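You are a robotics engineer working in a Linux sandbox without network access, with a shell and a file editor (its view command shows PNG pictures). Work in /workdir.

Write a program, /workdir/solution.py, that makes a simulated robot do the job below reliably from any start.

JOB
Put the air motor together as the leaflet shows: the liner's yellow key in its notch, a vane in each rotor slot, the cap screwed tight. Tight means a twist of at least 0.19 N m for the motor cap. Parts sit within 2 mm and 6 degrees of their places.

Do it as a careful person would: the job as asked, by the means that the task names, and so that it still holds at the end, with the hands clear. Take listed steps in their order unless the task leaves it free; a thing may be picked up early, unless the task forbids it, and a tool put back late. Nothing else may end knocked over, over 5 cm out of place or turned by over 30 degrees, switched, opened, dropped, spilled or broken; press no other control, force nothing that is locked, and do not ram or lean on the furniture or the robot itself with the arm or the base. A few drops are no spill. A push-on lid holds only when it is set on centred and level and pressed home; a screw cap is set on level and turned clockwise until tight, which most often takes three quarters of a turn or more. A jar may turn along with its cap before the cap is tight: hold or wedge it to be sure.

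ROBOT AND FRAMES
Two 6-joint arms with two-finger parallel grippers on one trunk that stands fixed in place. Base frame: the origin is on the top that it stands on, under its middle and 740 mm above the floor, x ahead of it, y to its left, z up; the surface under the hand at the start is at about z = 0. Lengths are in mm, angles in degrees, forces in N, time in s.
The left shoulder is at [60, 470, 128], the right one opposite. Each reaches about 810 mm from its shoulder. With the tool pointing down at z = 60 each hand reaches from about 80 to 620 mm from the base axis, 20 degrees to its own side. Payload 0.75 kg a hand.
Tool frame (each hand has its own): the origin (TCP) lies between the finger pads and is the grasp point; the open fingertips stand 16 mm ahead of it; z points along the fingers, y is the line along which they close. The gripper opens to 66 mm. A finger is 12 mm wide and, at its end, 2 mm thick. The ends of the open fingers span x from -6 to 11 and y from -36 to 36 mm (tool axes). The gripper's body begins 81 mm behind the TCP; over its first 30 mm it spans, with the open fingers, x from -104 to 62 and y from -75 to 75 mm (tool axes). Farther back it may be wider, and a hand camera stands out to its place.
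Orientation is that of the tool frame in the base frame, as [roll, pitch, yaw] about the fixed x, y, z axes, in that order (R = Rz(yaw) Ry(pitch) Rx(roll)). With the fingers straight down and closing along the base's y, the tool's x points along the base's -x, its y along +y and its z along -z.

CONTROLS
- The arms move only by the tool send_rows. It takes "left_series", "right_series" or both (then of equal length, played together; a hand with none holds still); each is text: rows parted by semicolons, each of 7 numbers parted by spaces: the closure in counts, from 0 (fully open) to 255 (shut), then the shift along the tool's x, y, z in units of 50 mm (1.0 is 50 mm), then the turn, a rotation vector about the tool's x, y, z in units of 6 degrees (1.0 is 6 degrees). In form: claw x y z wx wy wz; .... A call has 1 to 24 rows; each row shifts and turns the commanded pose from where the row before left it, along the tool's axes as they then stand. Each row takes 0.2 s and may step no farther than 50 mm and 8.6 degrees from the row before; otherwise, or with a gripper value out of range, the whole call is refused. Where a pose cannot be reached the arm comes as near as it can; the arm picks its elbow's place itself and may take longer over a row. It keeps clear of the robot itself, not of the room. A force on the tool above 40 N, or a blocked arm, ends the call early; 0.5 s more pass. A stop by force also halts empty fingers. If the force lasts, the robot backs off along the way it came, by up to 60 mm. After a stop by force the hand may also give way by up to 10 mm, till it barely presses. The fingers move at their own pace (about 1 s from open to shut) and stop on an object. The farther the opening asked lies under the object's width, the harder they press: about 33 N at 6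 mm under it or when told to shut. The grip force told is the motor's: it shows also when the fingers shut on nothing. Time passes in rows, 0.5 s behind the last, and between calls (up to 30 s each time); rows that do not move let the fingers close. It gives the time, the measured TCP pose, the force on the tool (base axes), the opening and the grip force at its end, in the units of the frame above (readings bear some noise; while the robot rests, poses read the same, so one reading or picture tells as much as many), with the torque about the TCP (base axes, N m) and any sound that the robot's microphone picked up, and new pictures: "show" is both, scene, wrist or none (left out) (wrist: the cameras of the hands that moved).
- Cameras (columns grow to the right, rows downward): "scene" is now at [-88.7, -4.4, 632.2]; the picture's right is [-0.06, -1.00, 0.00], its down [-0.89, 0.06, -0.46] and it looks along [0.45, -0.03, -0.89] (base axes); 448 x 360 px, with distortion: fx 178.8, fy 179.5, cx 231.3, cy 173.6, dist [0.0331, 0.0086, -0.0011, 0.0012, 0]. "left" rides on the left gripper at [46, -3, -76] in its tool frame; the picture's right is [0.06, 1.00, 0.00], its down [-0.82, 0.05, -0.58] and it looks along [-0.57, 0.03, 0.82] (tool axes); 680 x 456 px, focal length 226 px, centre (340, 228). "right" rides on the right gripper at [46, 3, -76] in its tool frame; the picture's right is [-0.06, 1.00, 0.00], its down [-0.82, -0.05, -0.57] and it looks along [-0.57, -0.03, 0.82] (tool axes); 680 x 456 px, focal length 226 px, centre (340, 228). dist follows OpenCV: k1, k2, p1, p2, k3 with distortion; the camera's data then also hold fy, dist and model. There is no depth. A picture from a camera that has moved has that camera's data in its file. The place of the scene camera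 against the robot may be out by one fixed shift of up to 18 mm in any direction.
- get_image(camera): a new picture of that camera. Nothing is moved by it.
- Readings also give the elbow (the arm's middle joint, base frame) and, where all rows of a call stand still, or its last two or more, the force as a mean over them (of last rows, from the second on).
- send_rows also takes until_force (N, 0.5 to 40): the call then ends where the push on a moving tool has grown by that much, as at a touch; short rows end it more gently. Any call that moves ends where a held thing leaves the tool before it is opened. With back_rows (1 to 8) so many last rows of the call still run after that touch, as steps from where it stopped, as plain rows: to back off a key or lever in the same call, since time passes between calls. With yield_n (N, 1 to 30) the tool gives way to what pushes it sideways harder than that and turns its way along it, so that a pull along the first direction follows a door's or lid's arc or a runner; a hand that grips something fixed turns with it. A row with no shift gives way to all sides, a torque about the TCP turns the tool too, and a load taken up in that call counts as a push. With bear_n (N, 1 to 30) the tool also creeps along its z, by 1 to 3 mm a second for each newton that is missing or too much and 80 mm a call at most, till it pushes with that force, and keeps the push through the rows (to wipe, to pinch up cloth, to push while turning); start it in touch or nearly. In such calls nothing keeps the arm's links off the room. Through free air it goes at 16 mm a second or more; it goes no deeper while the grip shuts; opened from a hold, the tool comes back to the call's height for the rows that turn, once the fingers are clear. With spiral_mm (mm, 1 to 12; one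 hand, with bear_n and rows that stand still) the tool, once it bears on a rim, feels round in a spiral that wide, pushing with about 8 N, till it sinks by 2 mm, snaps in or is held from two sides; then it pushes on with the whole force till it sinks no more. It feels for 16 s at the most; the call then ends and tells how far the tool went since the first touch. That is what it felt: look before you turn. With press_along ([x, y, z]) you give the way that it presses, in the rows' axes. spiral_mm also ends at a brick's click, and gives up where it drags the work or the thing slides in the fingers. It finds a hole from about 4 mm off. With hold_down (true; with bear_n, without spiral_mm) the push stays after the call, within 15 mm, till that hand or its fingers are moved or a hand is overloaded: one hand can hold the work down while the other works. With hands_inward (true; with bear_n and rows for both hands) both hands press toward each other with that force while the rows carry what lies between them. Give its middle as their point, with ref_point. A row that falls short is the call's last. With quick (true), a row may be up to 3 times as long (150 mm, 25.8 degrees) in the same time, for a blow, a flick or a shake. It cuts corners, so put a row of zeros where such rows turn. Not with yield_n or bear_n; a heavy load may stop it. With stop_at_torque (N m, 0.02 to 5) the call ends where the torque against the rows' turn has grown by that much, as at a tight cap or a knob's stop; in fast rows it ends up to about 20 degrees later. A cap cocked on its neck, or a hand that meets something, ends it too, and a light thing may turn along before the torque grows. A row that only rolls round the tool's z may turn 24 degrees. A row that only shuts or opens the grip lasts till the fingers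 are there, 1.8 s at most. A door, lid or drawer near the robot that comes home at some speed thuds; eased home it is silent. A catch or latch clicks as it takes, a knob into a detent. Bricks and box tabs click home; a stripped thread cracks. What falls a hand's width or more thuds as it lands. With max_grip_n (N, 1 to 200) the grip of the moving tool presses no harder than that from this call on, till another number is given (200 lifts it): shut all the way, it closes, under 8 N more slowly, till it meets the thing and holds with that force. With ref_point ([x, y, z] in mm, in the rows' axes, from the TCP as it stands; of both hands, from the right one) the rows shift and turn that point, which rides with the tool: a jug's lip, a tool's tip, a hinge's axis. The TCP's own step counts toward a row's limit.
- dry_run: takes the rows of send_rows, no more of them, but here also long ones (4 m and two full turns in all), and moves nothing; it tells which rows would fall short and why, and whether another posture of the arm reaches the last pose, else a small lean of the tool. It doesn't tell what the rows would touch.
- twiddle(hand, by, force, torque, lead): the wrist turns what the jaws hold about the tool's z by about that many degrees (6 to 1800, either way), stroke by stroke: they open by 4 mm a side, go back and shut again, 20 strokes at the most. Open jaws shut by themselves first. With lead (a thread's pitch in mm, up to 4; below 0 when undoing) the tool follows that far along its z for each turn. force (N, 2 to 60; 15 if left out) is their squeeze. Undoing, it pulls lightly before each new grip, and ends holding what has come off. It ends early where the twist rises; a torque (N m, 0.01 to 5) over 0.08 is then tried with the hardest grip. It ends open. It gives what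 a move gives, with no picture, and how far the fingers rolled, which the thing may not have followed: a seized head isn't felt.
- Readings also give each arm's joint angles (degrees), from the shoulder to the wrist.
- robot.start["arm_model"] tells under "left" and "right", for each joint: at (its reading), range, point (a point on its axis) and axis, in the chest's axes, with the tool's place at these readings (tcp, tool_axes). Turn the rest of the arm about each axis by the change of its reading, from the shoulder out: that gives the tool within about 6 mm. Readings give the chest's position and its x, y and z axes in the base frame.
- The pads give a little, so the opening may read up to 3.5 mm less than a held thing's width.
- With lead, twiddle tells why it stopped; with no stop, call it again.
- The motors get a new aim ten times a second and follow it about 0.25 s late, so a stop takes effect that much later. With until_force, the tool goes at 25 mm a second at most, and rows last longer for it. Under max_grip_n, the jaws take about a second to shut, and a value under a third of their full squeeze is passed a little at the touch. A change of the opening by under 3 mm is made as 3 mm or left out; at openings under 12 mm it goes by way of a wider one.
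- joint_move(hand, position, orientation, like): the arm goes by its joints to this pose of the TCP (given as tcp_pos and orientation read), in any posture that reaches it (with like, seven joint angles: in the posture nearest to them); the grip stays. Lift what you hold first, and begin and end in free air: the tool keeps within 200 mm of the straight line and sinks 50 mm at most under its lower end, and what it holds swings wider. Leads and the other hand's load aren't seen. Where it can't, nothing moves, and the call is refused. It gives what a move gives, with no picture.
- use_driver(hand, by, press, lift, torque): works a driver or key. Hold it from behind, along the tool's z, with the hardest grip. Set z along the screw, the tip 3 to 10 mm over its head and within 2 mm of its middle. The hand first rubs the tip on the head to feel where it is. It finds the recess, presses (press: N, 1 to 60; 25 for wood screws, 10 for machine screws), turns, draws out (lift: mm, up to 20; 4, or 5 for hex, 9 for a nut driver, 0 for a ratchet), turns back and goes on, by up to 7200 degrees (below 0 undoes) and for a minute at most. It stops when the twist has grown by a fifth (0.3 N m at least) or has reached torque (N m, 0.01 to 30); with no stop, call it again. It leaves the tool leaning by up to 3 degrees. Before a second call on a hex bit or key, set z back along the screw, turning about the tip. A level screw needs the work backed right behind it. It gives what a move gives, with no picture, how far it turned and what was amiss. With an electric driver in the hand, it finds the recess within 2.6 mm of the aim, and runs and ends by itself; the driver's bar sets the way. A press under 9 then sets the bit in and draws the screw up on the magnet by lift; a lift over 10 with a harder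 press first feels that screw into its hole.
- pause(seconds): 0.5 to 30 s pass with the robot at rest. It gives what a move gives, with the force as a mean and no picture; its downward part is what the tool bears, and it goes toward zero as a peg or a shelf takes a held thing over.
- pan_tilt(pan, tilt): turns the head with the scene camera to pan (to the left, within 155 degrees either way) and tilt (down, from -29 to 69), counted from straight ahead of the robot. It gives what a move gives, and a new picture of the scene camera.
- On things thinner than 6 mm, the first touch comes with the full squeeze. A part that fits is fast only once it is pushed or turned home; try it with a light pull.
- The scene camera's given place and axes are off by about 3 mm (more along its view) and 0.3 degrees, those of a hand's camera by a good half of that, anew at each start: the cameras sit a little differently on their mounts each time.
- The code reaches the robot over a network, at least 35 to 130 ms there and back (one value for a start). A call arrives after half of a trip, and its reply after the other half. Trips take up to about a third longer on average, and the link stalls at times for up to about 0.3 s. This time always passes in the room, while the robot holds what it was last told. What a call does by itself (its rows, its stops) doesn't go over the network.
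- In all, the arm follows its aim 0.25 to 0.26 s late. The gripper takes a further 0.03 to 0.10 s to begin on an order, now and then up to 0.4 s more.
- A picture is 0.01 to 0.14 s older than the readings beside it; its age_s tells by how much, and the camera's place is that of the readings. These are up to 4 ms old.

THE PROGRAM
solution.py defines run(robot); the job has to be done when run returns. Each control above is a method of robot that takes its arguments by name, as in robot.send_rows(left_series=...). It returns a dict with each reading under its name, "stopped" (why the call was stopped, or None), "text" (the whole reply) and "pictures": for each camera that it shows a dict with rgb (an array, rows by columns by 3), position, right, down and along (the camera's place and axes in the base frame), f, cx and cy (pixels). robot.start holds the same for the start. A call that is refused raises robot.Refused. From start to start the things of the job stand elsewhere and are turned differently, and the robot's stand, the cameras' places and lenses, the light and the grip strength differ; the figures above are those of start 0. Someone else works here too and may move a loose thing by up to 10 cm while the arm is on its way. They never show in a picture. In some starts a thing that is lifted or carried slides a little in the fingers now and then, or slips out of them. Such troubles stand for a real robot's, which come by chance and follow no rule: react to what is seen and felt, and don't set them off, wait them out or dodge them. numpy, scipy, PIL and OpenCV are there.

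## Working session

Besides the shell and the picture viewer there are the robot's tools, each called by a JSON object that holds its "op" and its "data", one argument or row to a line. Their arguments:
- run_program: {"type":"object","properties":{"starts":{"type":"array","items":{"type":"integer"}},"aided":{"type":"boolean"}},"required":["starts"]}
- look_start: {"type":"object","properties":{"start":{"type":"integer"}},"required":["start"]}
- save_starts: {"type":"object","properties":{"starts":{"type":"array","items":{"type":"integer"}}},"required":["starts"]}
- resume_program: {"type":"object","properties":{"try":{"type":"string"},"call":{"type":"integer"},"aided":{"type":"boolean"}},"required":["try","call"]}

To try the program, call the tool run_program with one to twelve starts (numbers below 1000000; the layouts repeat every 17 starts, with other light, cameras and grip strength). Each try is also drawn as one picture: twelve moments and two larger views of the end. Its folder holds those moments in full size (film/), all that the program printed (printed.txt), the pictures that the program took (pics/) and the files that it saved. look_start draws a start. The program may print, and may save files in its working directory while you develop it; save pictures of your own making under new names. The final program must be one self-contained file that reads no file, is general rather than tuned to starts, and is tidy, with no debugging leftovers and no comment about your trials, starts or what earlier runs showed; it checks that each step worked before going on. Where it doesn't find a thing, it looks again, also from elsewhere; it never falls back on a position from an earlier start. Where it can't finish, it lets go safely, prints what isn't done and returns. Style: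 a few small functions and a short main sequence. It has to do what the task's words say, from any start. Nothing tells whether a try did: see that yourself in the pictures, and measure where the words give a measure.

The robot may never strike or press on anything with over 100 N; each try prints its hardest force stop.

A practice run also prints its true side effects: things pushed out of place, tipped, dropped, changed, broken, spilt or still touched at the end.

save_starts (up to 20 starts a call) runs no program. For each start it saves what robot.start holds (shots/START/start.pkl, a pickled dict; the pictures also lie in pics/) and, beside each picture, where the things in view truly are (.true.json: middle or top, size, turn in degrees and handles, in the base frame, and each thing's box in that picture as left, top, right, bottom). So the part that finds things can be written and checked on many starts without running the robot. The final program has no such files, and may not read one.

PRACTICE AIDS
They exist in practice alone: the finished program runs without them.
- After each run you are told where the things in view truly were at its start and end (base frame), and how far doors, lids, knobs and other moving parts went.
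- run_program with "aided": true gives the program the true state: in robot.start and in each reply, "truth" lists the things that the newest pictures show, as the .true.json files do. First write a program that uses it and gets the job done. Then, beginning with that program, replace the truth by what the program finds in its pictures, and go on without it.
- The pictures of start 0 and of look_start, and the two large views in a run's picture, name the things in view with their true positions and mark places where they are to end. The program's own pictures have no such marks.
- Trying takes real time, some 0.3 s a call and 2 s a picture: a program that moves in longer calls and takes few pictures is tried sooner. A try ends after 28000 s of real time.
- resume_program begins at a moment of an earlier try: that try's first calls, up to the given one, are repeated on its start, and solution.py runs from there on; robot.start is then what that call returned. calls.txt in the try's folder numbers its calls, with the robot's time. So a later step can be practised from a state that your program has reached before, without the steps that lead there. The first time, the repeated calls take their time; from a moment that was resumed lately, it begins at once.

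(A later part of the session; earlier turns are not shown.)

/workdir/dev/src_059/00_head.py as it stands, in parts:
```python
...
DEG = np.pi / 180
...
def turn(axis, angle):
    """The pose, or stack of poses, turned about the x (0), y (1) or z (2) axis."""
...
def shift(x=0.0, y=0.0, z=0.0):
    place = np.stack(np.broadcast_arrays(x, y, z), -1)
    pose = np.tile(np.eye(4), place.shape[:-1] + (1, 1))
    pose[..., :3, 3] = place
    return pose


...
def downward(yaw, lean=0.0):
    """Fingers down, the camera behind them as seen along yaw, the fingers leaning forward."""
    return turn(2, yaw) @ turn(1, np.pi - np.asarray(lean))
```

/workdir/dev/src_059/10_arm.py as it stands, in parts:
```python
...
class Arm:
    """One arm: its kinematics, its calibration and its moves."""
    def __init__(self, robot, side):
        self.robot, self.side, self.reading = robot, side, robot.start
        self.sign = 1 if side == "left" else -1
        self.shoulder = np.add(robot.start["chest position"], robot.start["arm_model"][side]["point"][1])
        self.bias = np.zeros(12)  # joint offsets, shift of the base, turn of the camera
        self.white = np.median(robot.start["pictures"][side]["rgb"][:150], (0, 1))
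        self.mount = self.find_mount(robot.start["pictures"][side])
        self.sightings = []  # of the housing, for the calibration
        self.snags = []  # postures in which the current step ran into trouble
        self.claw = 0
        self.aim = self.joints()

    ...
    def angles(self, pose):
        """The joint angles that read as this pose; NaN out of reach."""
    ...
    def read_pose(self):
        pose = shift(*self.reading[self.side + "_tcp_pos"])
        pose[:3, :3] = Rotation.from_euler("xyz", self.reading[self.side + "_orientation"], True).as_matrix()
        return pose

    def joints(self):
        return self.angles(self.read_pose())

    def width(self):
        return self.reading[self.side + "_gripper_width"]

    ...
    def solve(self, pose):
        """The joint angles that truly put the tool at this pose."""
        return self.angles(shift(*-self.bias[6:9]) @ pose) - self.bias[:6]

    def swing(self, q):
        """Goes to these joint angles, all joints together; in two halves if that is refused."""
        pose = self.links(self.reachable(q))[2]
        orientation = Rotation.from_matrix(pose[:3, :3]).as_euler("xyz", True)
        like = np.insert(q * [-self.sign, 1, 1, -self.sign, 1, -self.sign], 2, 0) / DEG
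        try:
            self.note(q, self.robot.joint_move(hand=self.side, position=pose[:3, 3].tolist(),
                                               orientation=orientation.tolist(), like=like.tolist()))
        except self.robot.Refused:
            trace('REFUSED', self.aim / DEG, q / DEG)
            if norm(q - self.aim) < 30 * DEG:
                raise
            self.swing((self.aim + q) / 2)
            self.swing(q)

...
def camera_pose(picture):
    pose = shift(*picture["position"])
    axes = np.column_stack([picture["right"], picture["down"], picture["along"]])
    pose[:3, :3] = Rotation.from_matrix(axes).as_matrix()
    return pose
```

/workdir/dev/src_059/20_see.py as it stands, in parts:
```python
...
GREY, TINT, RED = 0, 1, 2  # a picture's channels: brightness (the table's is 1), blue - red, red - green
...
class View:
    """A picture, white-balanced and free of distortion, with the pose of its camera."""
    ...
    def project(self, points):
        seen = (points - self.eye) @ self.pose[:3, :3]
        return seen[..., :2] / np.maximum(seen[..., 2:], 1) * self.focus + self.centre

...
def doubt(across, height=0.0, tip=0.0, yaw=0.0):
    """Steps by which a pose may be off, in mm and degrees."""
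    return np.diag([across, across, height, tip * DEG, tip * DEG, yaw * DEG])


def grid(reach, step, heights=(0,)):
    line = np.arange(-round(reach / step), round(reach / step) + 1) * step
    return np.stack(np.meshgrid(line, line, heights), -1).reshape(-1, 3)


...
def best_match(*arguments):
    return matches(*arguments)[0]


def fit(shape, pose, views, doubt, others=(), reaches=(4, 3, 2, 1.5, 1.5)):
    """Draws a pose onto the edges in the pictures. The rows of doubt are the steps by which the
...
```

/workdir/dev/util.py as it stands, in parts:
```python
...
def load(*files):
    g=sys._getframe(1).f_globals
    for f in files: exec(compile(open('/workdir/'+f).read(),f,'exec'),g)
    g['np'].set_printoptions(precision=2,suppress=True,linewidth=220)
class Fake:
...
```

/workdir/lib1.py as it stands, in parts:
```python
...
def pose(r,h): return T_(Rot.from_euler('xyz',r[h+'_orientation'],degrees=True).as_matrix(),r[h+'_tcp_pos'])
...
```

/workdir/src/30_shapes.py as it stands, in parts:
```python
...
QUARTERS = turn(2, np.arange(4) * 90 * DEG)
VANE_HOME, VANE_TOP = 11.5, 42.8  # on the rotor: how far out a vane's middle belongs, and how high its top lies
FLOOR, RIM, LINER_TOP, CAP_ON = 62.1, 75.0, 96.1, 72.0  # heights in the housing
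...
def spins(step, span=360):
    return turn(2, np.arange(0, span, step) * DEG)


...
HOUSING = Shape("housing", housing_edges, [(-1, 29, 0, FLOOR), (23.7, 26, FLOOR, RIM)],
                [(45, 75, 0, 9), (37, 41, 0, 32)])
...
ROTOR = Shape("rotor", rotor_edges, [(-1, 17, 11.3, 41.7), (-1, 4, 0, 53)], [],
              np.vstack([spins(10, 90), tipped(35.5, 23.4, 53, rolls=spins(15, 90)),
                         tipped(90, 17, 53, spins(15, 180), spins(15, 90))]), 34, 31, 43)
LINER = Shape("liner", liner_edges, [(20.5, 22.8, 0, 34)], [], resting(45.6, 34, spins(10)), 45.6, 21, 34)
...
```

View /workdir/view/a.png

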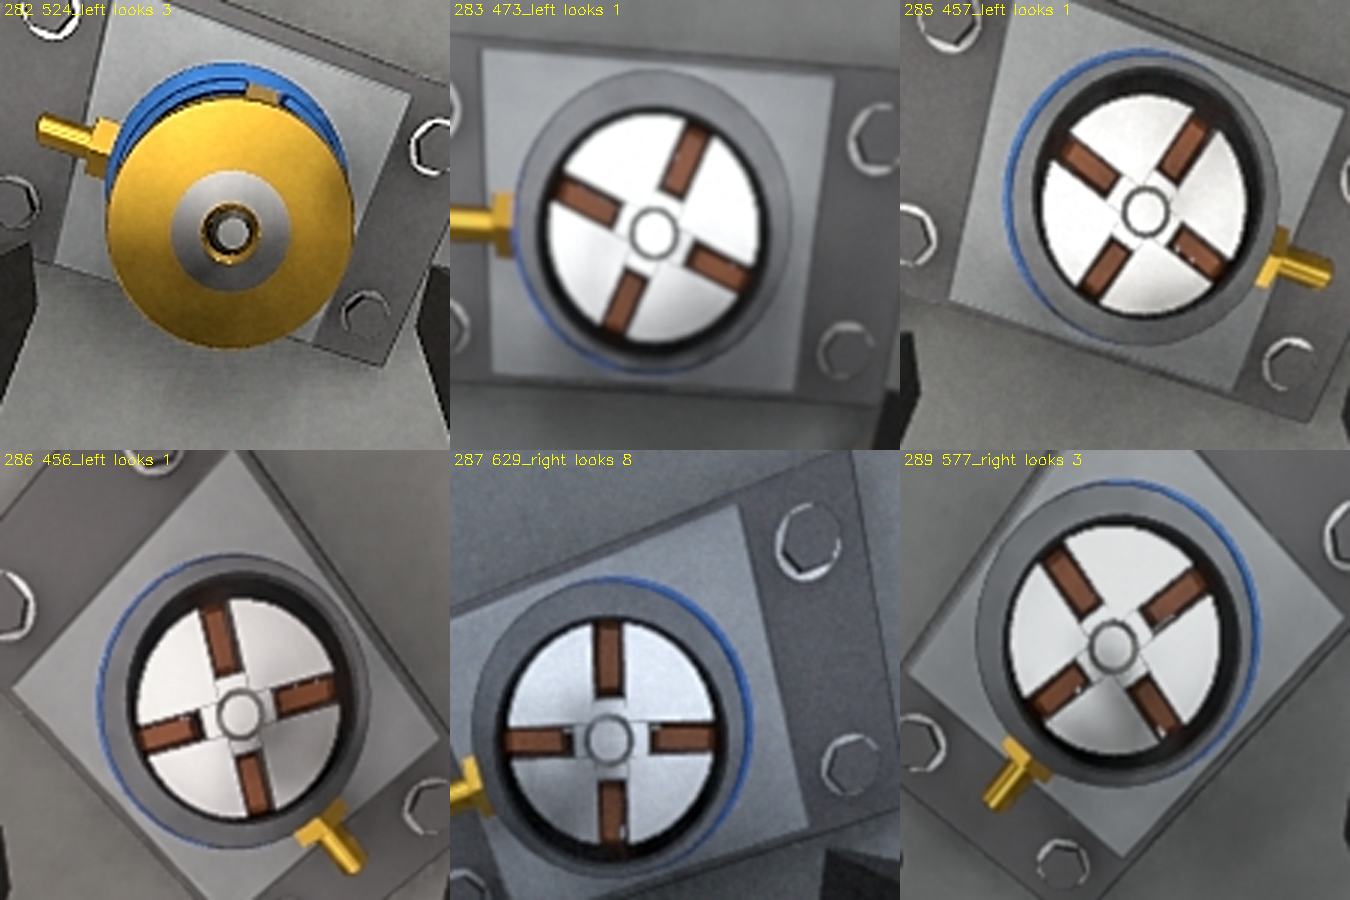

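```bash
cd /workdir && cat > dev/overm.py <<'P'
"""overm.py RUN [starts]: vane radii in every overhead look of each try, measured offline"""
from util import *
load('src/00_head.py','src/10_arm.py','src/20_see.py','src/30_shapes.py')
import os,sys
H={0:(345,-50),1:(345,50),2:(295,0),3:(295,0),4:(195,-100),5:(195,50),6:(295,-50),7:(345,-50),8:(145,0),9:(245,0),10:(245,0),11:(245,50),12:(245,0),13:(345,50),14:(245,50),15:(245,-100),16:(295,-100)}
run=sys.argv[1]
for d in sorted(glob.glob(f'runs/{run}_start*'),key=lambda d:int(d.split('start')[1])):
    s=int(d.split('start')[1])
    if len(sys.argv)>2 and str(s) not in sys.argv[2:]: continue
    fs=sorted(glob.glob(d+'/pics/*.png'),key=lambda f:int(os.path.basename(f).split('_')[0]));P=np.array([*H[s%17],95.]);out=[]
    for f in fs:
        if 'scene' in f: continue
        j=json.load(open(f[:-3]+'json'));v=P-j['position']
        if not(np.hypot(*v[:2])<28 and -150<v[2]<-100 and j['along'][2]<-0.85): continue
        j['rgb']=cv2.imread(f)[...,::-1];w=View(j,camera_pose(j),np.median(j['rgb'][:150],(0,1)))
        h=best_match(HOUSING,[shift(*P[:2])@turn(2,a*DEG) for a in(-6,-3,0,3,6)],grid(24,2,(-8,0,8)),[w],2)[1]
        h=fit(HOUSING,h,[w],doubt(8,8,4,6),reaches=(6,6,4,3,2,1.5,1.5)).pose
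        o=[(LINER,h@shift(z=FLOOR))]
        g=best_match(ROTOR,h@shift(z=FLOOR-9.8)@spins(3,90),grid(4,1),[w],1.2,o)[1]
        r=fit(ROTOR,g,[w],doubt(2,1,0.5,5),o)
        radii=np.arange(10,16,.1);tops=r.pose@QUARTERS[:,None,None]@shift(radii[:,None]+np.linspace(-4.6,4.6,24),0,VANE_TOP)
        b=[cv2.remap(w.image[...,RED],np.float32(w.project(t[...,:3,3])),None,cv2.INTER_LINEAR) for t in tops]
        if r.share>0.55 and np.mean(b,-1).max(-1).min()>0.15: out.append(f'{os.path.basename(f)[:3]}:{radii[np.sum(b,-1).argmax(-1)].round(1)}')
    print(s,*out)
P
python3 dev/overm.py 062
```

```text
278 593:[12.  12.  12.  11.8]
279 501:[12.2 11.9 13.3 11.6] 540:[12.1 11.8 12.1 11.9]
280 441:[11.7 12.3 12.6 11.6]
281 493:[11.8 11.9 12.3 12.5]
282 452:[12.5 11.9 11.5 11.6]
283 473:[12.2 11.8 11.9 12.1]
284 449:[11.6 11.8 12.5 12.7]
285 457:[11.6 11.6 11.8 11.5]
286 456:[11.7 12.6 11.8 11.7]
287 558:[12.2 11.9 12.4 14.5] 596:[12.1 11.8 12.7 13.1] 599:[12.  11.7 12.5 12.7] 629:[12.1 12.  12.8 11.8]
288 567:[12.4 12.1 11.6 13.1] 602:[12.5 11.7 11.6 12.6]
289 496:[13.  11.9 11.7 11.4] 534:[13.2 11.7 11.6 11.9] 577:[12.3 11.7 11.7 11.8]
```

View /workdir/runs/062_start289/film.png

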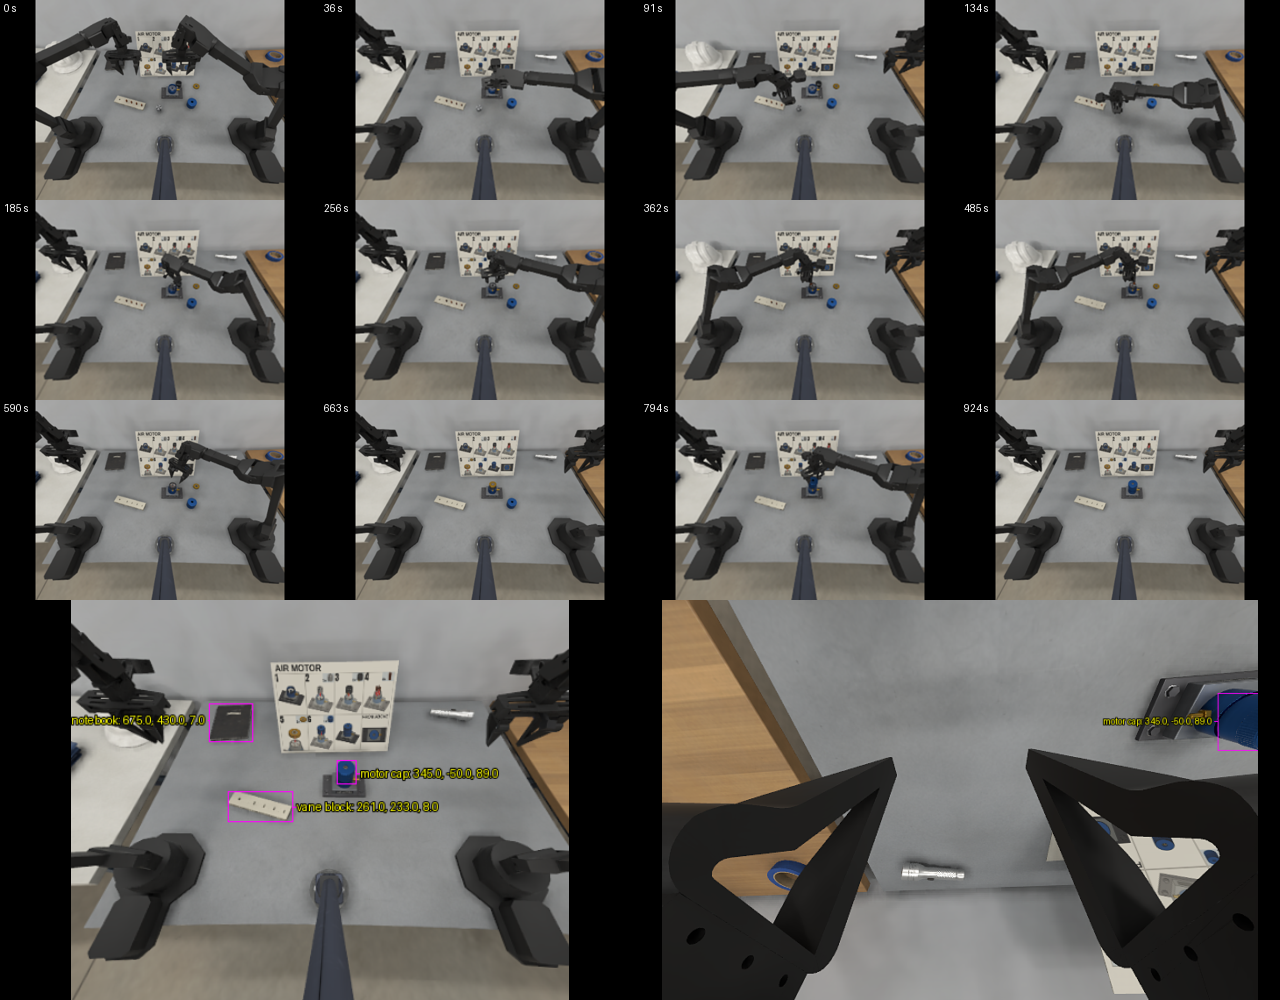

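{"op": "run_program", "data": {
  "starts": [290,291,292,293,294,295,296,297,298,299,300,301]
}}

```text
start 290: the program ran to its end; ended at 826 s after 752 calls; force stops 0; side effects: none; picture: runs/063_start290/film.png
truly, at the start (base frame, mm): slotted rotor middle [151.0, 203.0, 27.0], turned -105.0 degrees; rotor vane middle [255.0, 269.0, 21.0], turned 11.0 degrees; rotor vane middle [261.0, 234.0, 21.0], turned 11.0 degrees; rotor vane middle [268.0, 199.0, 21.0], turned 11.0 degrees; rotor vane middle [275.0, 163.0, 21.0], turned 11.0 degrees; cylinder liner middle [277.0, -75.0, 17.0], turned 13.0 degrees; brass end plate middle [327.0, -176.0, 5.0], turned 75.0 degrees; motor cap middle [426.0, -55.0, 22.0], turned 71.0 degrees; vane block middle [258.0, 250.0, 8.0], turned -79.0 degrees; leaflet middle [654.0, 153.0, 133.0], turned -90.0 degrees
truly, at the end (base frame, mm): slotted rotor middle [345.0, 50.0, 79.0], turned -94.0 degrees; rotor vane middle [345.0, 38.0, 79.0], turned -94.0 degrees; rotor vane middle [357.0, 49.0, 79.0], turned -4.0 degrees; rotor vane middle [333.0, 51.0, 79.0], turned -2.0 degrees; rotor vane middle [346.0, 61.0, 79.0], turned -95.0 degrees; cylinder liner middle [344.0, 50.0, 79.0], turned -90.0 degrees; motor cap middle [345.0, 50.0, 89.0], turned 86.0 degrees; vane block middle [259.0, 253.0, 8.0], turned -78.0 degrees
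Trouble: the liner is not where it was.
The air motor is together and its cap is tight.

start 291: the program ran to its end; ended at 802 s after 694 calls; force stops 0; side effects: none; picture: runs/063_start291/film.png
truly, at the start (base frame, mm): slotted rotor middle [443.0, -28.0, 27.0], turned -49.0 degrees; rotor vane middle [391.0, 138.0, 21.0], turned 29.0 degrees; rotor vane middle [409.0, 107.0, 21.0], turned 29.0 degrees; rotor vane middle [426.0, 75.0, 21.0], turned 29.0 degrees; rotor vane middle [444.0, 44.0, 21.0], turned 29.0 degrees; cylinder liner middle [172.0, -275.0, 17.0], turned 147.0 degrees; brass end plate middle [372.0, -284.0, 5.0], turned -154.0 degrees; motor cap middle [271.0, -120.0, 22.0], turned -136.0 degrees; vane block middle [401.0, 121.0, 8.0], turned -61.0 degrees; leaflet middle [635.0, -113.0, 133.0], turned -89.0 degrees
truly, at the end (base frame, mm): slotted rotor middle [295.0, 0.0, 79.0], turned -24.0 degrees; cylinder liner middle [294.0, 0.0, 79.0], turned -90.0 degrees; motor cap middle [295.0, 0.0, 89.0], turned -134.0 degrees; vane block middle [402.0, 121.0, 8.0], turned -61.0 degrees; notebook middle [625.0, 480.0, 7.0], turned -84.0 degrees; torch middle [665.0, -470.0, 22.0], turned -105.0 degrees
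The air motor is together and its cap is tight.

start 292: the program ran to its end; ended at 838 s after 748 calls; force stops 0; side effects: none; picture: runs/063_start292/film.png
truly, at the start (base frame, mm): slotted rotor middle [165.0, 287.0, 27.0], turned -98.0 degrees; rotor vane middle [274.0, 266.0, 21.0], turned -4.0 degrees; rotor vane middle [271.0, 230.0, 21.0], turned -4.0 degrees; rotor vane middle [268.0, 194.0, 21.0], turned -4.0 degrees; rotor vane middle [265.0, 158.0, 21.0], turned -4.0 degrees; cylinder liner middle [423.0, 28.0, 17.0], turned 101.0 degrees; brass end plate middle [424.0, -190.0, 5.0], turned 179.0 degrees; motor cap middle [132.0, -346.0, 22.0], turned 150.0 degrees; vane block middle [272.0, 246.0, 8.0], turned -94.0 degrees; torch middle [665.0, -470.0, 22.0], turned -105.0 degrees; leaflet middle [635.0, 95.0, 133.0], turned -86.0 degrees; notebook middle [625.0, 480.0, 7.0], turned -84.0 degrees
truly, at the end (base frame, mm): slotted rotor middle [295.0, 0.0, 79.0], turned -108.0 degrees; cylinder liner middle [294.0, 0.0, 79.0], turned -91.0 degrees; motor cap middle [295.0, 0.0, 89.0], turned 155.0 degrees; vane block middle [275.0, 247.0, 8.0], turned -93.0 degrees; notebook middle [625.0, 480.0, 7.0], turned -84.0 degrees; torch middle [665.0, -470.0, 22.0], turned -105.0 degrees
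Trouble: the end plate is not where it was.
The air motor is together and its cap is tight.

start 293: the program ran to its end; ended at 792 s after 709 calls; force stops 0; side effects: none; picture: runs/063_start293/film.png
truly, at the start (base frame, mm): slotted rotor middle [244.0, -9.0, 27.0], turned -23.0 degrees; rotor vane middle [283.0, 151.0, 21.0], turned -28.0 degrees; rotor vane middle [266.0, 119.0, 21.0], turned -28.0 degrees; rotor vane middle [249.0, 88.0, 21.0], turned -28.0 degrees; rotor vane middle [232.0, 56.0, 21.0], turned -28.0 degrees; cylinder liner middle [305.0, -244.0, 17.0], turned -145.0 degrees; brass end plate middle [372.0, -40.0, 5.0], turned 87.0 degrees; motor cap middle [85.0, -75.0, 22.0], turned 102.0 degrees; vane block middle [273.0, 133.0, 8.0], turned -118.0 degrees; leaflet middle [538.0, 8.0, 133.0], turned -84.0 degrees; notebook middle [525.0, 380.0, 7.0], turned -84.0 degrees
truly, at the end (base frame, mm): slotted rotor middle [195.0, -100.0, 79.0], turned -25.0 degrees; cylinder liner middle [193.0, -100.0, 79.0], turned -90.0 degrees; motor cap middle [195.0, -100.0, 89.0], turned 119.0 degrees; notebook middle [525.0, 380.0, 7.0], turned -84.0 degrees; vane block middle [279.0, 139.0, 8.0], turned -119.0 degrees; torch middle [565.0, -570.0, 22.0], turned -105.0 degrees
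The air motor is together and its cap is tight.

start 294: the program ran to its end; ended at 782 s after 705 calls; force stops 0; side effects: none; picture: runs/063_start294/film.png
truly, at the start (base frame, mm): slotted rotor middle [279.0, 244.0, 27.0], turned -103.0 degrees; rotor vane middle [185.0, 254.0, 21.0], turned 14.0 degrees; rotor vane middle [193.0, 219.0, 21.0], turned 14.0 degrees; rotor vane middle [202.0, 184.0, 21.0], turned 14.0 degrees; rotor vane middle [211.0, 149.0, 21.0], turned 14.0 degrees; cylinder liner middle [196.0, -361.0, 17.0], turned -84.0 degrees; brass end plate middle [179.0, -71.0, 5.0], turned -18.0 degrees; motor cap middle [30.0, 103.0, 22.0], turned 80.0 degrees; torch middle [565.0, -420.0, 22.0], turned -105.0 degrees; vane block middle [189.0, 235.0, 8.0], turned -76.0 degrees; masking tape middle [565.0, -820.0, 13.0], turned -90.0 degrees
truly, at the end (base frame, mm): slotted rotor middle [195.0, 50.0, 79.0], turned -118.0 degrees; brass end plate middle [196.0, 50.0, 101.0], turned -5.0 degrees; motor cap middle [195.0, 50.0, 89.0], turned -55.0 degrees; vane block middle [189.0, 236.0, 8.0], turned -76.0 degrees; torch middle [565.0, -420.0, 22.0], turned -105.0 degrees; notebook middle [525.0, 530.0, 7.0], turned -84.0 degrees
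The air motor is together and its cap is tight.

start 295: the program ran to its end; ended at 58 s after 85 calls; force stops 0; side effects: none; picture: runs/063_start295/film.png
truly, at the start (base frame, mm): slotted rotor middle [199.0, 95.0, 27.0], turned 108.0 degrees; rotor vane middle [293.0, 258.0, 21.0], turned 34.0 degrees; rotor vane middle [313.0, 228.0, 21.0], turned 34.0 degrees; rotor vane middle [333.0, 198.0, 21.0], turned 34.0 degrees; rotor vane middle [353.0, 168.0, 21.0], turned 34.0 degrees; cylinder liner middle [276.0, 62.0, 17.0], turned 50.0 degrees; brass end plate middle [173.0, -191.0, 5.0], turned 0.0 degrees; motor cap middle [185.0, -286.0, 22.0], turned 93.0 degrees; leaflet middle [503.0, -124.0, 133.0], turned -93.0 degrees; vane block middle [305.0, 241.0, 8.0], turned -56.0 degrees; notebook middle [625.0, 430.0, 7.0], turned -84.0 degrees
truly, at the end (base frame, mm): slotted rotor middle [199.0, 95.0, 27.0], turned 108.0 degrees; rotor vane middle [293.0, 258.0, 21.0], turned 34.0 degrees; rotor vane middle [313.0, 228.0, 21.0], turned 34.0 degrees; rotor vane middle [333.0, 198.0, 21.0], turned 34.0 degrees; rotor vane middle [353.0, 168.0, 21.0], turned 34.0 degrees; cylinder liner middle [276.0, 62.0, 17.0], turned 50.0 degrees; brass end plate middle [173.0, -191.0, 5.0], turned 0.0 degrees; motor cap middle [185.0, -286.0, 22.0], turned 93.0 degrees; leaflet middle [503.0, -124.0, 133.0], turned -93.0 degrees; vane block middle [305.0, 241.0, 8.0], turned -56.0 degrees; notebook middle [625.0, 430.0, 7.0], turned -84.0 degrees
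Trouble: it found no way there; nothing moved.
Trouble: it found no way there; nothing moved.
Trouble: it found no way there; nothing moved.
Trouble: it found no way there; nothing moved.
Trouble: it found no way there; nothing moved.
Trouble: it found no way there; nothing moved.
Trouble: it found no way there; nothing moved.
Trouble: it found no way there; nothing moved.
Trouble: it found no way there; nothing moved.
Trouble: it found no way there; nothing moved.
Trouble: it found no way there; nothing moved.
Trouble: it found no way there; nothing moved.
Not done: find the housing, fit the rotor, fit the liner, fit the vane, fit the vane, fit the vane, fit the vane, settle the vanes, fit the end plate, fit the cap, screw the cap tight, draw the hands back.

start 296: the program ran to its end; ended at 832 s after 733 calls; force stops 0; side effects: none; picture: runs/063_start296/film.png
truly, at the start (base frame, mm): slotted rotor middle [404.0, 225.0, 27.0], turned 55.0 degrees; rotor vane middle [233.0, 177.0, 21.0], turned 9.0 degrees; rotor vane middle [239.0, 142.0, 21.0], turned 9.0 degrees; rotor vane middle [245.0, 106.0, 21.0], turned 9.0 degrees; rotor vane middle [250.0, 70.0, 21.0], turned 9.0 degrees; cylinder liner middle [384.0, -173.0, 17.0], turned 119.0 degrees; brass end plate middle [306.0, -349.0, 5.0], turned 13.0 degrees; motor cap middle [264.0, -50.0, 22.0], turned -98.0 degrees; vane block middle [237.0, 157.0, 8.0], turned -81.0 degrees; leaflet middle [623.0, -127.0, 133.0], turned -73.0 degrees
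truly, at the end (base frame, mm): slotted rotor middle [345.0, -50.0, 79.0], turned -11.0 degrees; rotor vane middle [347.0, -38.0, 79.0], turned -102.0 degrees; rotor vane middle [358.0, -53.0, 79.0], turned -9.0 degrees; rotor vane middle [333.0, -48.0, 79.0], turned -10.0 degrees; cylinder liner middle [344.0, -50.0, 79.0], turned -90.0 degrees; brass end plate middle [345.0, -50.0, 101.0], turned 43.0 degrees; motor cap middle [345.0, -50.0, 89.0], turned -99.0 degrees; vane block middle [237.0, 158.0, 8.0], turned -81.0 degrees
The air motor is together and its cap is tight.

start 297: the program ran to its end; ended at 826 s after 732 calls; force stops 0; side effects: none; picture: runs/063_start297/film.png
truly, at the start (base frame, mm): slotted rotor middle [198.0, 199.0, 27.0], turned 5.0 degrees; cylinder liner middle [90.0, -160.0, 17.0], turned 170.0 degrees; brass end plate middle [200.0, -147.0, 5.0], turned 72.0 degrees; motor cap middle [260.0, -247.0, 22.0], turned -165.0 degrees; torch middle [515.0, -470.0, 22.0], turned -105.0 degrees; notebook middle [475.0, 480.0, 7.0], turned -84.0 degrees; vane block middle [100.0, 260.0, 8.0], turned -101.0 degrees
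truly, at the end (base frame, mm): slotted rotor middle [145.0, 0.0, 79.0], turned -29.0 degrees; rotor vane middle [151.0, 11.0, 79.0], turned 61.0 degrees; rotor vane middle [140.0, -11.0, 79.0], turned -119.0 degrees; rotor vane middle [156.0, -6.0, 79.0], turned -29.0 degrees; rotor vane middle [134.0, 6.0, 79.0], turned -29.0 degrees; cylinder liner middle [144.0, 0.0, 79.0], turned -91.0 degrees; brass end plate middle [145.0, 1.0, 101.0], turned 103.0 degrees; motor cap middle [145.0, 0.0, 89.0], turned -128.0 degrees; notebook middle [475.0, 480.0, 7.0], turned -84.0 degrees; torch middle [515.0, -470.0, 22.0], turned -105.0 degrees; vane block middle [99.0, 255.0, 8.0], turned -101.0 degrees
The air motor is together and its cap is tight.

start 298: the program ran to its end; ended at 834 s after 748 calls; force stops 0; side effects: none; picture: runs/063_start298/film.png
truly, at the start (base frame, mm): slotted rotor middle [132.0, 3.0, 27.0], turned -15.0 degrees; rotor vane middle [327.0, 285.0, 21.0], turned -3.0 degrees; rotor vane middle [326.0, 249.0, 21.0], turned -3.0 degrees; rotor vane middle [324.0, 213.0, 21.0], turned -3.0 degrees; rotor vane middle [322.0, 177.0, 21.0], turned -3.0 degrees; cylinder liner middle [214.0, 181.0, 17.0], turned 126.0 degrees; brass end plate middle [226.0, -345.0, 5.0], turned -38.0 degrees; motor cap middle [94.0, -146.0, 22.0], turned -67.0 degrees; vane block middle [326.0, 265.0, 8.0], turned -93.0 degrees; leaflet middle [607.0, 57.0, 133.0], turned -89.0 degrees
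truly, at the end (base frame, mm): slotted rotor middle [245.0, 0.0, 79.0], turned -15.0 degrees; rotor vane middle [234.0, 3.0, 79.0], turned -15.0 degrees; rotor vane middle [257.0, -4.0, 79.0], turned -15.0 degrees; rotor vane middle [242.0, -12.0, 79.0], turned -102.0 degrees; rotor vane middle [248.0, 12.0, 79.0], turned -105.0 degrees; cylinder liner middle [244.0, 0.0, 79.0], turned -91.0 degrees; brass end plate middle [244.0, 0.0, 101.0], turned -9.0 degrees; motor cap middle [245.0, 0.0, 89.0], turned -82.0 degrees; vane block middle [331.0, 264.0, 8.0], turned -92.0 degrees; notebook middle [575.0, 480.0, 7.0], turned -84.0 degrees; torch middle [615.0, -470.0, 22.0], turned -105.0 degrees
Trouble: the right arm was stopped in row 6 (right hand): the held thing left the tool; the commanded pose is now the measured one.
The air motor is together and its cap is tight.

start 299: the program ran to its end; ended at 843 s after 712 calls; force stops 0; side effects: none; picture: runs/063_start299/film.png
truly, at the start (base frame, mm): slotted rotor middle [334.0, 109.0, 27.0], turned -27.0 degrees; cylinder liner middle [138.0, 21.0, 17.0], turned 159.0 degrees; brass end plate middle [332.0, 8.0, 5.0], turned -1.0 degrees; motor cap middle [113.0, -235.0, 22.0], turned -28.0 degrees; torch middle [615.0, -470.0, 22.0], turned -105.0 degrees; vane block middle [115.0, 258.0, 8.0], turned -99.0 degrees
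truly, at the end (base frame, mm): slotted rotor middle [245.0, 0.0, 79.0], turned -32.0 degrees; cylinder liner middle [244.0, 0.0, 79.0], turned -90.0 degrees; brass end plate middle [245.0, 0.0, 101.0], turned 15.0 degrees; motor cap middle [245.0, 0.0, 89.0], turned -27.0 degrees; vane block middle [116.0, 258.0, 8.0], turned -99.0 degrees; notebook middle [575.0, 480.0, 7.0], turned -84.0 degrees; torch middle [615.0, -470.0, 22.0], turned -105.0 degrees
The air motor is together and its cap is tight.

start 300: the program ran to its end; ended at 750 s after 660 calls; force stops 0; side effects: none; picture: runs/063_start300/film.png
truly, at the start (base frame, mm): slotted rotor middle [101.0, 123.0, 27.0], turned 143.0 degrees; rotor vane middle [252.0, 236.0, 21.0], turned 35.0 degrees; rotor vane middle [272.0, 206.0, 21.0], turned 35.0 degrees; rotor vane middle [293.0, 177.0, 21.0], turned 35.0 degrees; rotor vane middle [314.0, 147.0, 21.0], turned 35.0 degrees; cylinder liner middle [335.0, -30.0, 17.0], turned 65.0 degrees; brass end plate middle [264.0, -210.0, 5.0], turned 107.0 degrees; motor cap middle [194.0, -78.0, 22.0], turned -23.0 degrees; vane block middle [263.0, 219.0, 8.0], turned -55.0 degrees; leaflet middle [559.0, 25.0, 133.0], turned -84.0 degrees; notebook middle [575.0, 530.0, 7.0], turned -84.0 degrees
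truly, at the end (base frame, mm): slotted rotor middle [245.0, 50.0, 79.0], turned 159.0 degrees; brass end plate middle [245.0, 50.0, 101.0], turned 139.0 degrees; motor cap middle [245.0, 50.0, 89.0], turned 10.0 degrees; vane block middle [268.0, 214.0, 8.0], turned -55.0 degrees; notebook middle [575.0, 530.0, 7.0], turned -84.0 degrees; torch middle [615.0, -420.0, 22.0], turned -105.0 degrees
The air motor is together and its cap is tight.

start 301: the program ran to its end; ended at 783 s after 670 calls; force stops 0; side effects: none; picture: runs/063_start301/film.png
truly, at the start (base frame, mm): slotted rotor middle [336.0, 315.0, 27.0], turned 17.0 degrees; cylinder liner middle [116.0, 36.0, 17.0], turned -154.0 degrees; brass end plate middle [115.0, -242.0, 5.0], turned 148.0 degrees; motor cap middle [337.0, -267.0, 22.0], turned -109.0 degrees; torch middle [615.0, -470.0, 22.0], turned -105.0 degrees; vane block middle [182.0, 291.0, 8.0], turned -95.0 degrees; notebook middle [575.0, 480.0, 7.0], turned -84.0 degrees
truly, at the end (base frame, mm): slotted rotor middle [245.0, 0.0, 79.0], turned -15.0 degrees; rotor vane middle [257.0, -3.0, 79.0], turned -14.0 degrees; rotor vane middle [248.0, 11.0, 79.0], turned -107.0 degrees; rotor vane middle [234.0, 3.0, 79.0], turned -16.0 degrees; rotor vane middle [242.0, -13.0, 79.0], turned -106.0 degrees; cylinder liner middle [243.0, 0.0, 79.0], turned -90.0 degrees; motor cap middle [245.0, 0.0, 89.0], turned -49.0 degrees; vane block middle [182.0, 291.0, 8.0], turned -95.0 degrees; notebook middle [575.0, 480.0, 7.0], turned -84.0 degrees; torch middle [615.0, -470.0, 22.0], turned -105.0 degrees; leaflet middle [438.0, 18.0, 133.0], turned -97.0 degrees
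The air motor is together and its cap is tight.
```

```bash
cd /workdir && python3 dev/overm.py 063
```

```text
290 499:[11.7 12.  12.  13.2] 538:[11.5 12.  12.  12.3]
291 467:[11.8 12.3 12.5 12.9]
292 477:[12.4 11.9 11.9 11.6]
293 486:[12.1 12.2 12.6 12. ]
294 470:[11.4 12.  12.5 12.3]
295
296 494:[13.2 12.4 12.  12.6] 535:[12.8 12.2 12.  12.7]
297 442:[14.1 12.3 12.2 11.9] 484:[13.5 12.3 12.3 12.1] 527:[12.6 12.1 11.9 12.3]
298 563:[12.4 11.6 12.1 12.3]
299 456:[13.5 11.9 12.5 12.2] 493:[11.7 12.4 12.5 11.9]
300 460:[11.7 12.7 11.9 12.9]
301
```

```bash
cd /workdir && head -40 runs/063_start295/calls.txt | cut -c1-200; ls runs/063_start295/pics; cat dev/refuse.py | head -40
```

```text
1 1.5 s joint_move
2 1.6 s get_image
3 3.5 s joint_move
4 4.6 s joint_move
5 6.2 s joint_move
6 6.2 s get_image
7 8.1 s joint_move
8 9.2 s joint_move
9 10.8 s joint_move
10 10.8 s get_image
11 12.7 s joint_move
12 13.8 s joint_move
13 15.4 s joint_move
14 15.4 s get_image
15 17.4 s joint_move
16 18.4 s joint_move
17 20.0 s joint_move
18 20.1 s get_image
19 22.0 s joint_move
20 23.1 s joint_move
21 24.7 s joint_move
22 24.7 s get_image
23 26.7 s joint_move
24 27.7 s joint_move
25 29.3 s joint_move
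26 29.5 s get_image
27 31.4 s joint_move
28 32.5 s joint_move
29 34.1 s joint_move
30 34.1 s get_image
31 36.1 s joint_move
32 37.2 s joint_move
33 38.8 s joint_move
34 38.8 s get_image
35 40.8 s joint_move
36 41.9 s joint_move
37 43.5 s joint_move
38 43.5 s get_image
39 45.5 s joint_move
40 46.6 s joint_move
000_left.json
000_left.png
000_right.json
000_right.png
000_scene.json
000_scene.png
002_scene.json
002_scene.png
009_scene.json
009_scene.png
016_scene.json
016_scene.png
023_scene.json
023_scene.png
030_scene.json
030_scene.png
037_scene.json
037_scene.png
044_scene.json
044_scene.png
051_scene.json
051_scene.png
058_scene.json
058_scene.png
065_scene.json
065_scene.png
072_scene.json
072_scene.png
079_scene.json
079_scene.png
from show import *
load('src/40_calib.py')
for run,s,n in (('026','103',160),('025','16',169)):
    start,log,H,cal=pickle.load(open(f'runs/{run}_start{s}/log.pkl','rb'))
    E=[e for e in log if e[1]=='held'];a=[e for e in E if e[5]<n][-1];b=[e for e in E if e[5]>n][0]
    A=Arm(Fake(start),a[0]);A.bias=cal[a[0]=='right'][0];qs=[]
    for e in (a,b): A.reading=A.reading|e[2];qs.append(A.solve(hover(A,A.tool())))
    way=np.linspace(*qs,12);P=A.tool(way)[:,:3,3];d=(P[-1]-P[0])/norm(P[-1]-P[0])
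    print(np.array(qs)/DEG,'\n',P[:,2].round(),norm(np.cross(P-P[0],d),axis=1).max())
```

View /workdir/runs/063_start295/film.png

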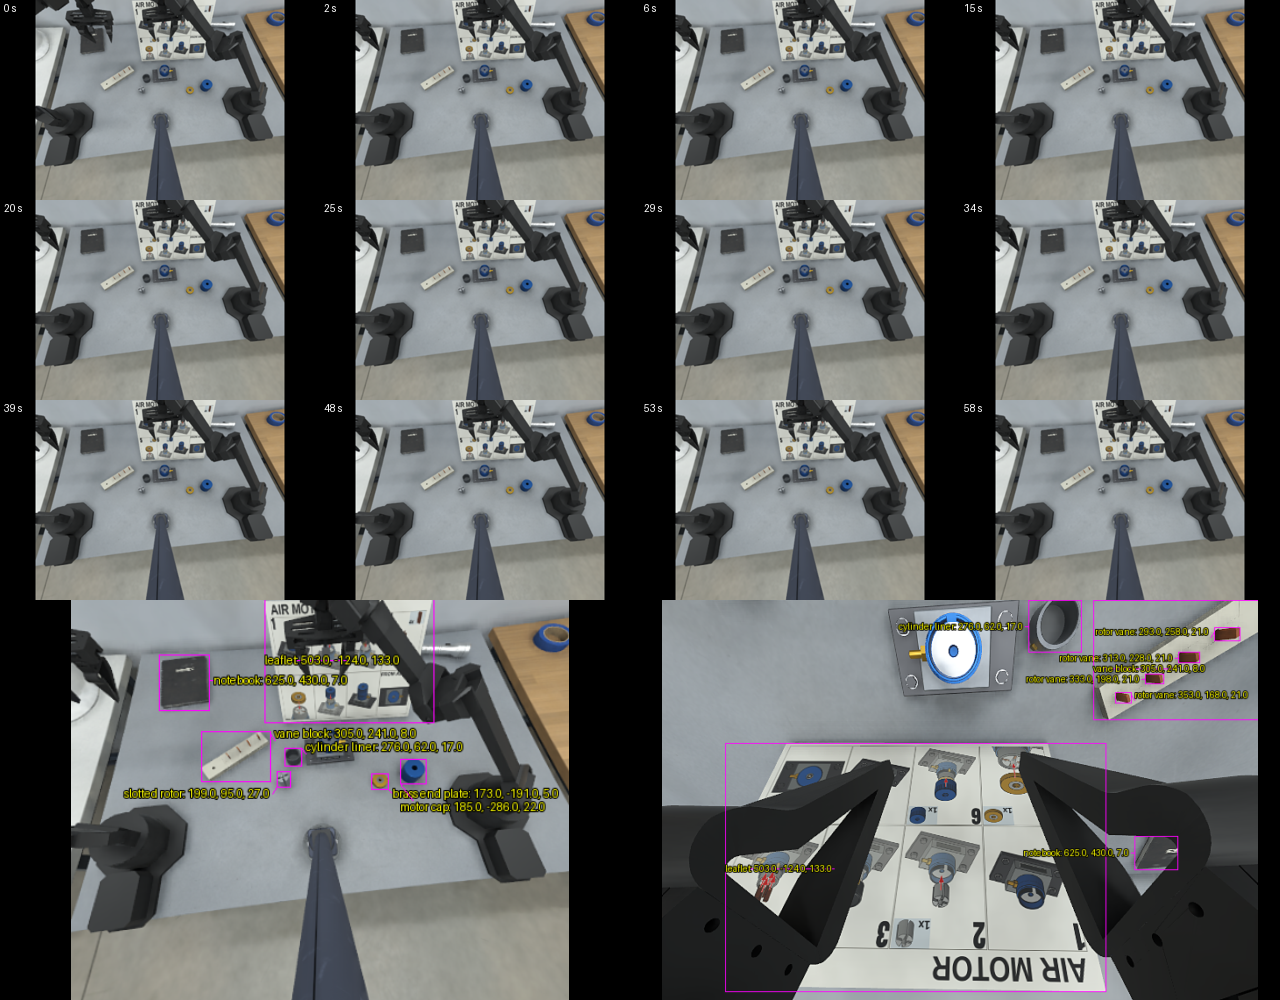

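{"op": "save_starts", "data": {
  "starts": [295]
}}

```text
shots/295: start.pkl, pics/000_scene.true.json, pics/000_right.true.json, pics/000_left.true.json
```

```bash
cd /workdir && cat dev/util.py; cat > dev/s295.py <<'P'
from util import *
load('src/00_head.py','src/10_arm.py','src/20_see.py','src/30_shapes.py')
def trace(*a): pass
start=pickle.load(open('shots/295/start.pkl','rb'))
for k,v in start.items():
    if k not in('pictures','text','arm_model','truth'): print(k,v)
for s in('left','right'):
    A=Arm(Fake(start),s); print(s,A.aim/DEG,A.shoulder, A.solve(shift(300,420*A.sign,270)@downward(0))/DEG)
P
python3 dev/s295.py
```

```text
import sys,pickle,json,glob,time
sys.path.insert(0,'/workdir')
from tile import tile
def load(*files):
    g=sys._getframe(1).f_globals
    for f in files: exec(compile(open('/workdir/'+f).read(),f,'exec'),g)
    g['np'].set_printoptions(precision=2,suppress=True,linewidth=220)
class Fake:
    def __init__(s,start): s.start=start
def draw(view,items,box=None,scale=3,rgb=None,label='',G=None):
    import numpy as np,cv2
    g=G or sys._getframe(1).f_globals
    pts=[]
    for shape,pose,others in items:
        rows=g['visible_edges'](shape,pose,view,others);P=g['carry'](pose,rows[:,:3]);sp,n=view.normals(P,rows[:,3:6]@pose[:3,:3].T)
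        ok=view.free[view.pixels(sp)]>0
        if ok.any():
            o,st=view.seek(sp[ok],n[ok],rows[ok,6:],1.5);pts.append(np.c_[sp[ok],(st>.025)&(np.abs(o)<.9)])
    pts=np.vstack(pts) if pts else np.zeros((0,3))
    if rgb is None: rgb=view.rgb
    if box is None or len(box)==2:
        w,h=box or (200,150);c=(pts[:,:2].min(0)+pts[:,:2].max(0))/2 if len(pts) else np.array([340,150])
        box=(int(np.clip(c[0]-w/2,0,rgb.shape[1]-w)),int(np.clip(c[1]-h/2,0,rgb.shape[0]-h)),w,h)
    x,y,w,h=box
    im=cv2.resize((255*(rgb[y:y+h,x:x+w,::-1]/255.)**.8).astype(np.uint8),None,fx=scale,fy=scale,interpolation=cv2.INTER_CUBIC)
    for u,v,k in pts: cv2.circle(im,tuple(np.int32(((np.array([u-x,v-y])+.5)*scale-.5)*8)),8,(0,255,0) if k else (0,0,255),-1,16,3)
    cv2.putText(im,label,(4,14),0,.5,(0,255,255),1);return im
stopped None
clock 0.0
left_tcp_pos [355.8, 220.3, 243.3]
left_orientation [179.5, -0.5, 179.9]
left_force [1.0, -0.4, 0.4]
left_torque [-0.03, -0.04, 0.01]
left_gripper_width 66.0
left_grip_force 0.0
left_joint angles [40.2, 5.9, 0.0, 79.7, 0.0, 95.1, 40.1]
left_elbow [129.0, 411.9, 420.0]
right_tcp_pos [351.7, -43.7, 241.7]
right_orientation [-179.5, -0.3, -180.0]
right_force [-0.1, -0.3, 0.6]
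right_torque [-0.03, 0.01, 0.0]
right_gripper_width 66.0
right_grip_force 0.1
right_joint angles [55.6, 48.2, 0.0, 10.0, 0.0, 122.3, 55.5]
right_elbow [209.0, -253.1, 283.1]
chest position [0.1, 0.0, 128.1]
chest axes [[1.0, -0.0004, 0.0], [0.0004, 1.0, 0.0], [0.0, 0.0, 1.0]]
head pan, tilt [-6.3, 68.8]
left [-40.21   5.95  79.69   0.06  95.06 -40.1 ] [ 60.1 470.  128.1] [-11.77 -21.06 103.33   0.    97.73 -11.77]
right [55.64   nan   nan   nan   nan   nan] [  60.1 -470.   128.1] [ 11.77 -21.06 103.33  -0.    97.73  11.77]
```

```bash
cd /workdir && python3 - <<'P'
s=open('src/10_arm.py').read()
s=s.replace('''        self.sign = 1 if side == "left" else -1
''','''        self.sign = 1 if side == "left" else -1
        self.senses = np.array([-self.sign, 1, 1, -self.sign, 1, -self.sign])  # in which the robot counts its joints
''')
s=s.replace('''    def joints(self):
        return self.angles(self.read_pose())
''','''    def joints(self):
        """The joint angles, from the finer reading of the pose unless the arm is stretched too straight for that."""
        q = self.angles(self.read_pose())
        return q if np.isfinite(q).all() else np.delete(self.reading[self.side + "_joint angles"], 2) * self.senses * DEG
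''')
s=s.replace("np.insert(q * [-self.sign, 1, 1, -self.sign, 1, -self.sign], 2, 0) / DEG","np.insert(q * self.senses, 2, 0) / DEG")
open('src/10_arm.py','w').write(s)
P
python3 dev/s295.py | tail -2; dev/build.sh final;  awk 'length>121{print FILENAME": "FNR": "length}' solution.py; ls shots | wc -l; du -sh shots; df -h . | tail -1
```

```text
left [-40.21   5.95  79.69   0.06  95.06 -40.1 ] [ 60.1 470.  128.1] [-11.77 -21.06 103.33   0.    97.73 -11.77]
right [ 55.6  48.2  10.    0.  122.3  55.5] [  60.1 -470.   128.1] [ 11.77 -21.06 103.33  -0.    97.73  11.77]
1514 lines
18
59M	shots
/dev/vda        252G   17G   65G  21% /
```

{"op": "save_starts", "data": {
  "starts": [1000,1001,1002,1003,1004,1005,1006,1007,1008,1009,1010,1011,1012,1013,1014,1015,1016,1017,1018,1019]
}}

```text
shots/1000: start.pkl, pics/000_scene.true.json, pics/000_right.true.json, pics/000_left.true.json
shots/1001: start.pkl, pics/000_scene.true.json, pics/000_right.true.json, pics/000_left.true.json
shots/1002: start.pkl, pics/000_scene.true.json, pics/000_right.true.json, pics/000_left.true.json
shots/1003: start.pkl, pics/000_scene.true.json, pics/000_right.true.json, pics/000_left.true.json
shots/1004: start.pkl, pics/000_scene.true.json, pics/000_right.true.json, pics/000_left.true.json
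shots/1005: start.pkl, pics/000_scene.true.json, pics/000_right.true.json, pics/000_left.true.json
shots/1006: start.pkl, pics/000_scene.true.json, pics/000_right.true.json, pics/000_left.true.json
shots/1007: start.pkl, pics/000_scene.true.json, pics/000_right.true.json, pics/000_left.true.json
shots/1008: start.pkl, pics/000_scene.true.json, pics/000_right.true.json, pics/000_left.true.json
shots/1009: start.pkl, pics/000_scene.true.json, pics/000_right.true.json, pics/000_left.true.json
shots/1010: start.pkl, pics/000_scene.true.json, pics/000_right.true.json, pics/000_left.true.json
shots/1011: start.pkl, pics/000_scene.true.json, pics/000_right.true.json, pics/000_left.true.json
shots/1012: start.pkl, pics/000_scene.true.json, pics/000_right.true.json, pics/000_left.true.json
shots/1013: start.pkl, pics/000_scene.true.json, pics/000_right.true.json, pics/000_left.true.json
shots/1014: start.pkl, pics/000_scene.true.json, pics/000_right.true.json, pics/000_left.true.json
shots/1015: start.pkl, pics/000_scene.true.json, pics/000_right.true.json, pics/000_left.true.json
shots/1016: start.pkl, pics/000_scene.true.json, pics/000_right.true.json, pics/000_left.true.json
shots/1017: start.pkl, pics/000_scene.true.json, pics/000_right.true.json, pics/000_left.true.json
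shots/1018: start.pkl, pics/000_scene.true.json, pics/000_right.true.json, pics/000_left.true.json
shots/1019: start.pkl, pics/000_scene.true.json, pics/000_right.true.json, pics/000_left.true.json
```

{"op": "save_starts", "data": {
  "starts": [1020,1021,1022,1023,1024,1025,1026,1027,1028,1029,1030,1031,1032,1033,1034,1035,1036,1037,1038,1039]
}}

```text
shots/1020: start.pkl, pics/000_scene.true.json, pics/000_right.true.json, pics/000_left.true.json
shots/1021: start.pkl, pics/000_scene.true.json, pics/000_right.true.json, pics/000_left.true.json
shots/1022: start.pkl, pics/000_scene.true.json, pics/000_right.true.json, pics/000_left.true.json
shots/1023: start.pkl, pics/000_scene.true.json, pics/000_right.true.json, pics/000_left.true.json
shots/1024: start.pkl, pics/000_scene.true.json, pics/000_right.true.json, pics/000_left.true.json
shots/1025: start.pkl, pics/000_scene.true.json, pics/000_right.true.json, pics/000_left.true.json
shots/1026: start.pkl, pics/000_scene.true.json, pics/000_right.true.json, pics/000_left.true.json
shots/1027: start.pkl, pics/000_scene.true.json, pics/000_right.true.json, pics/000_left.true.json
shots/1028: start.pkl, pics/000_scene.true.json, pics/000_right.true.json, pics/000_left.true.json
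shots/1029: start.pkl, pics/000_scene.true.json, pics/000_right.true.json, pics/000_left.true.json
shots/1030: start.pkl, pics/000_scene.true.json, pics/000_right.true.json, pics/000_left.true.json
shots/1031: start.pkl, pics/000_scene.true.json, pics/000_right.true.json, pics/000_left.true.json
shots/1032: start.pkl, pics/000_scene.true.json, pics/000_right.true.json, pics/000_left.true.json
shots/1033: start.pkl, pics/000_scene.true.json, pics/000_right.true.json, pics/000_left.true.json
shots/1034: start.pkl, pics/000_scene.true.json, pics/000_right.true.json, pics/000_left.true.json
shots/1035: start.pkl, pics/000_scene.true.json, pics/000_right.true.json, pics/000_left.true.json
shots/1036: start.pkl, pics/000_scene.true.json, pics/000_right.true.json, pics/000_left.true.json
shots/1037: start.pkl, pics/000_scene.true.json, pics/000_right.true.json, pics/000_left.true.json
shots/1038: start.pkl, pics/000_scene.true.json, pics/000_right.true.json, pics/000_left.true.json
shots/1039: start.pkl, pics/000_scene.true.json, pics/000_right.true.json, pics/000_left.true.json
```

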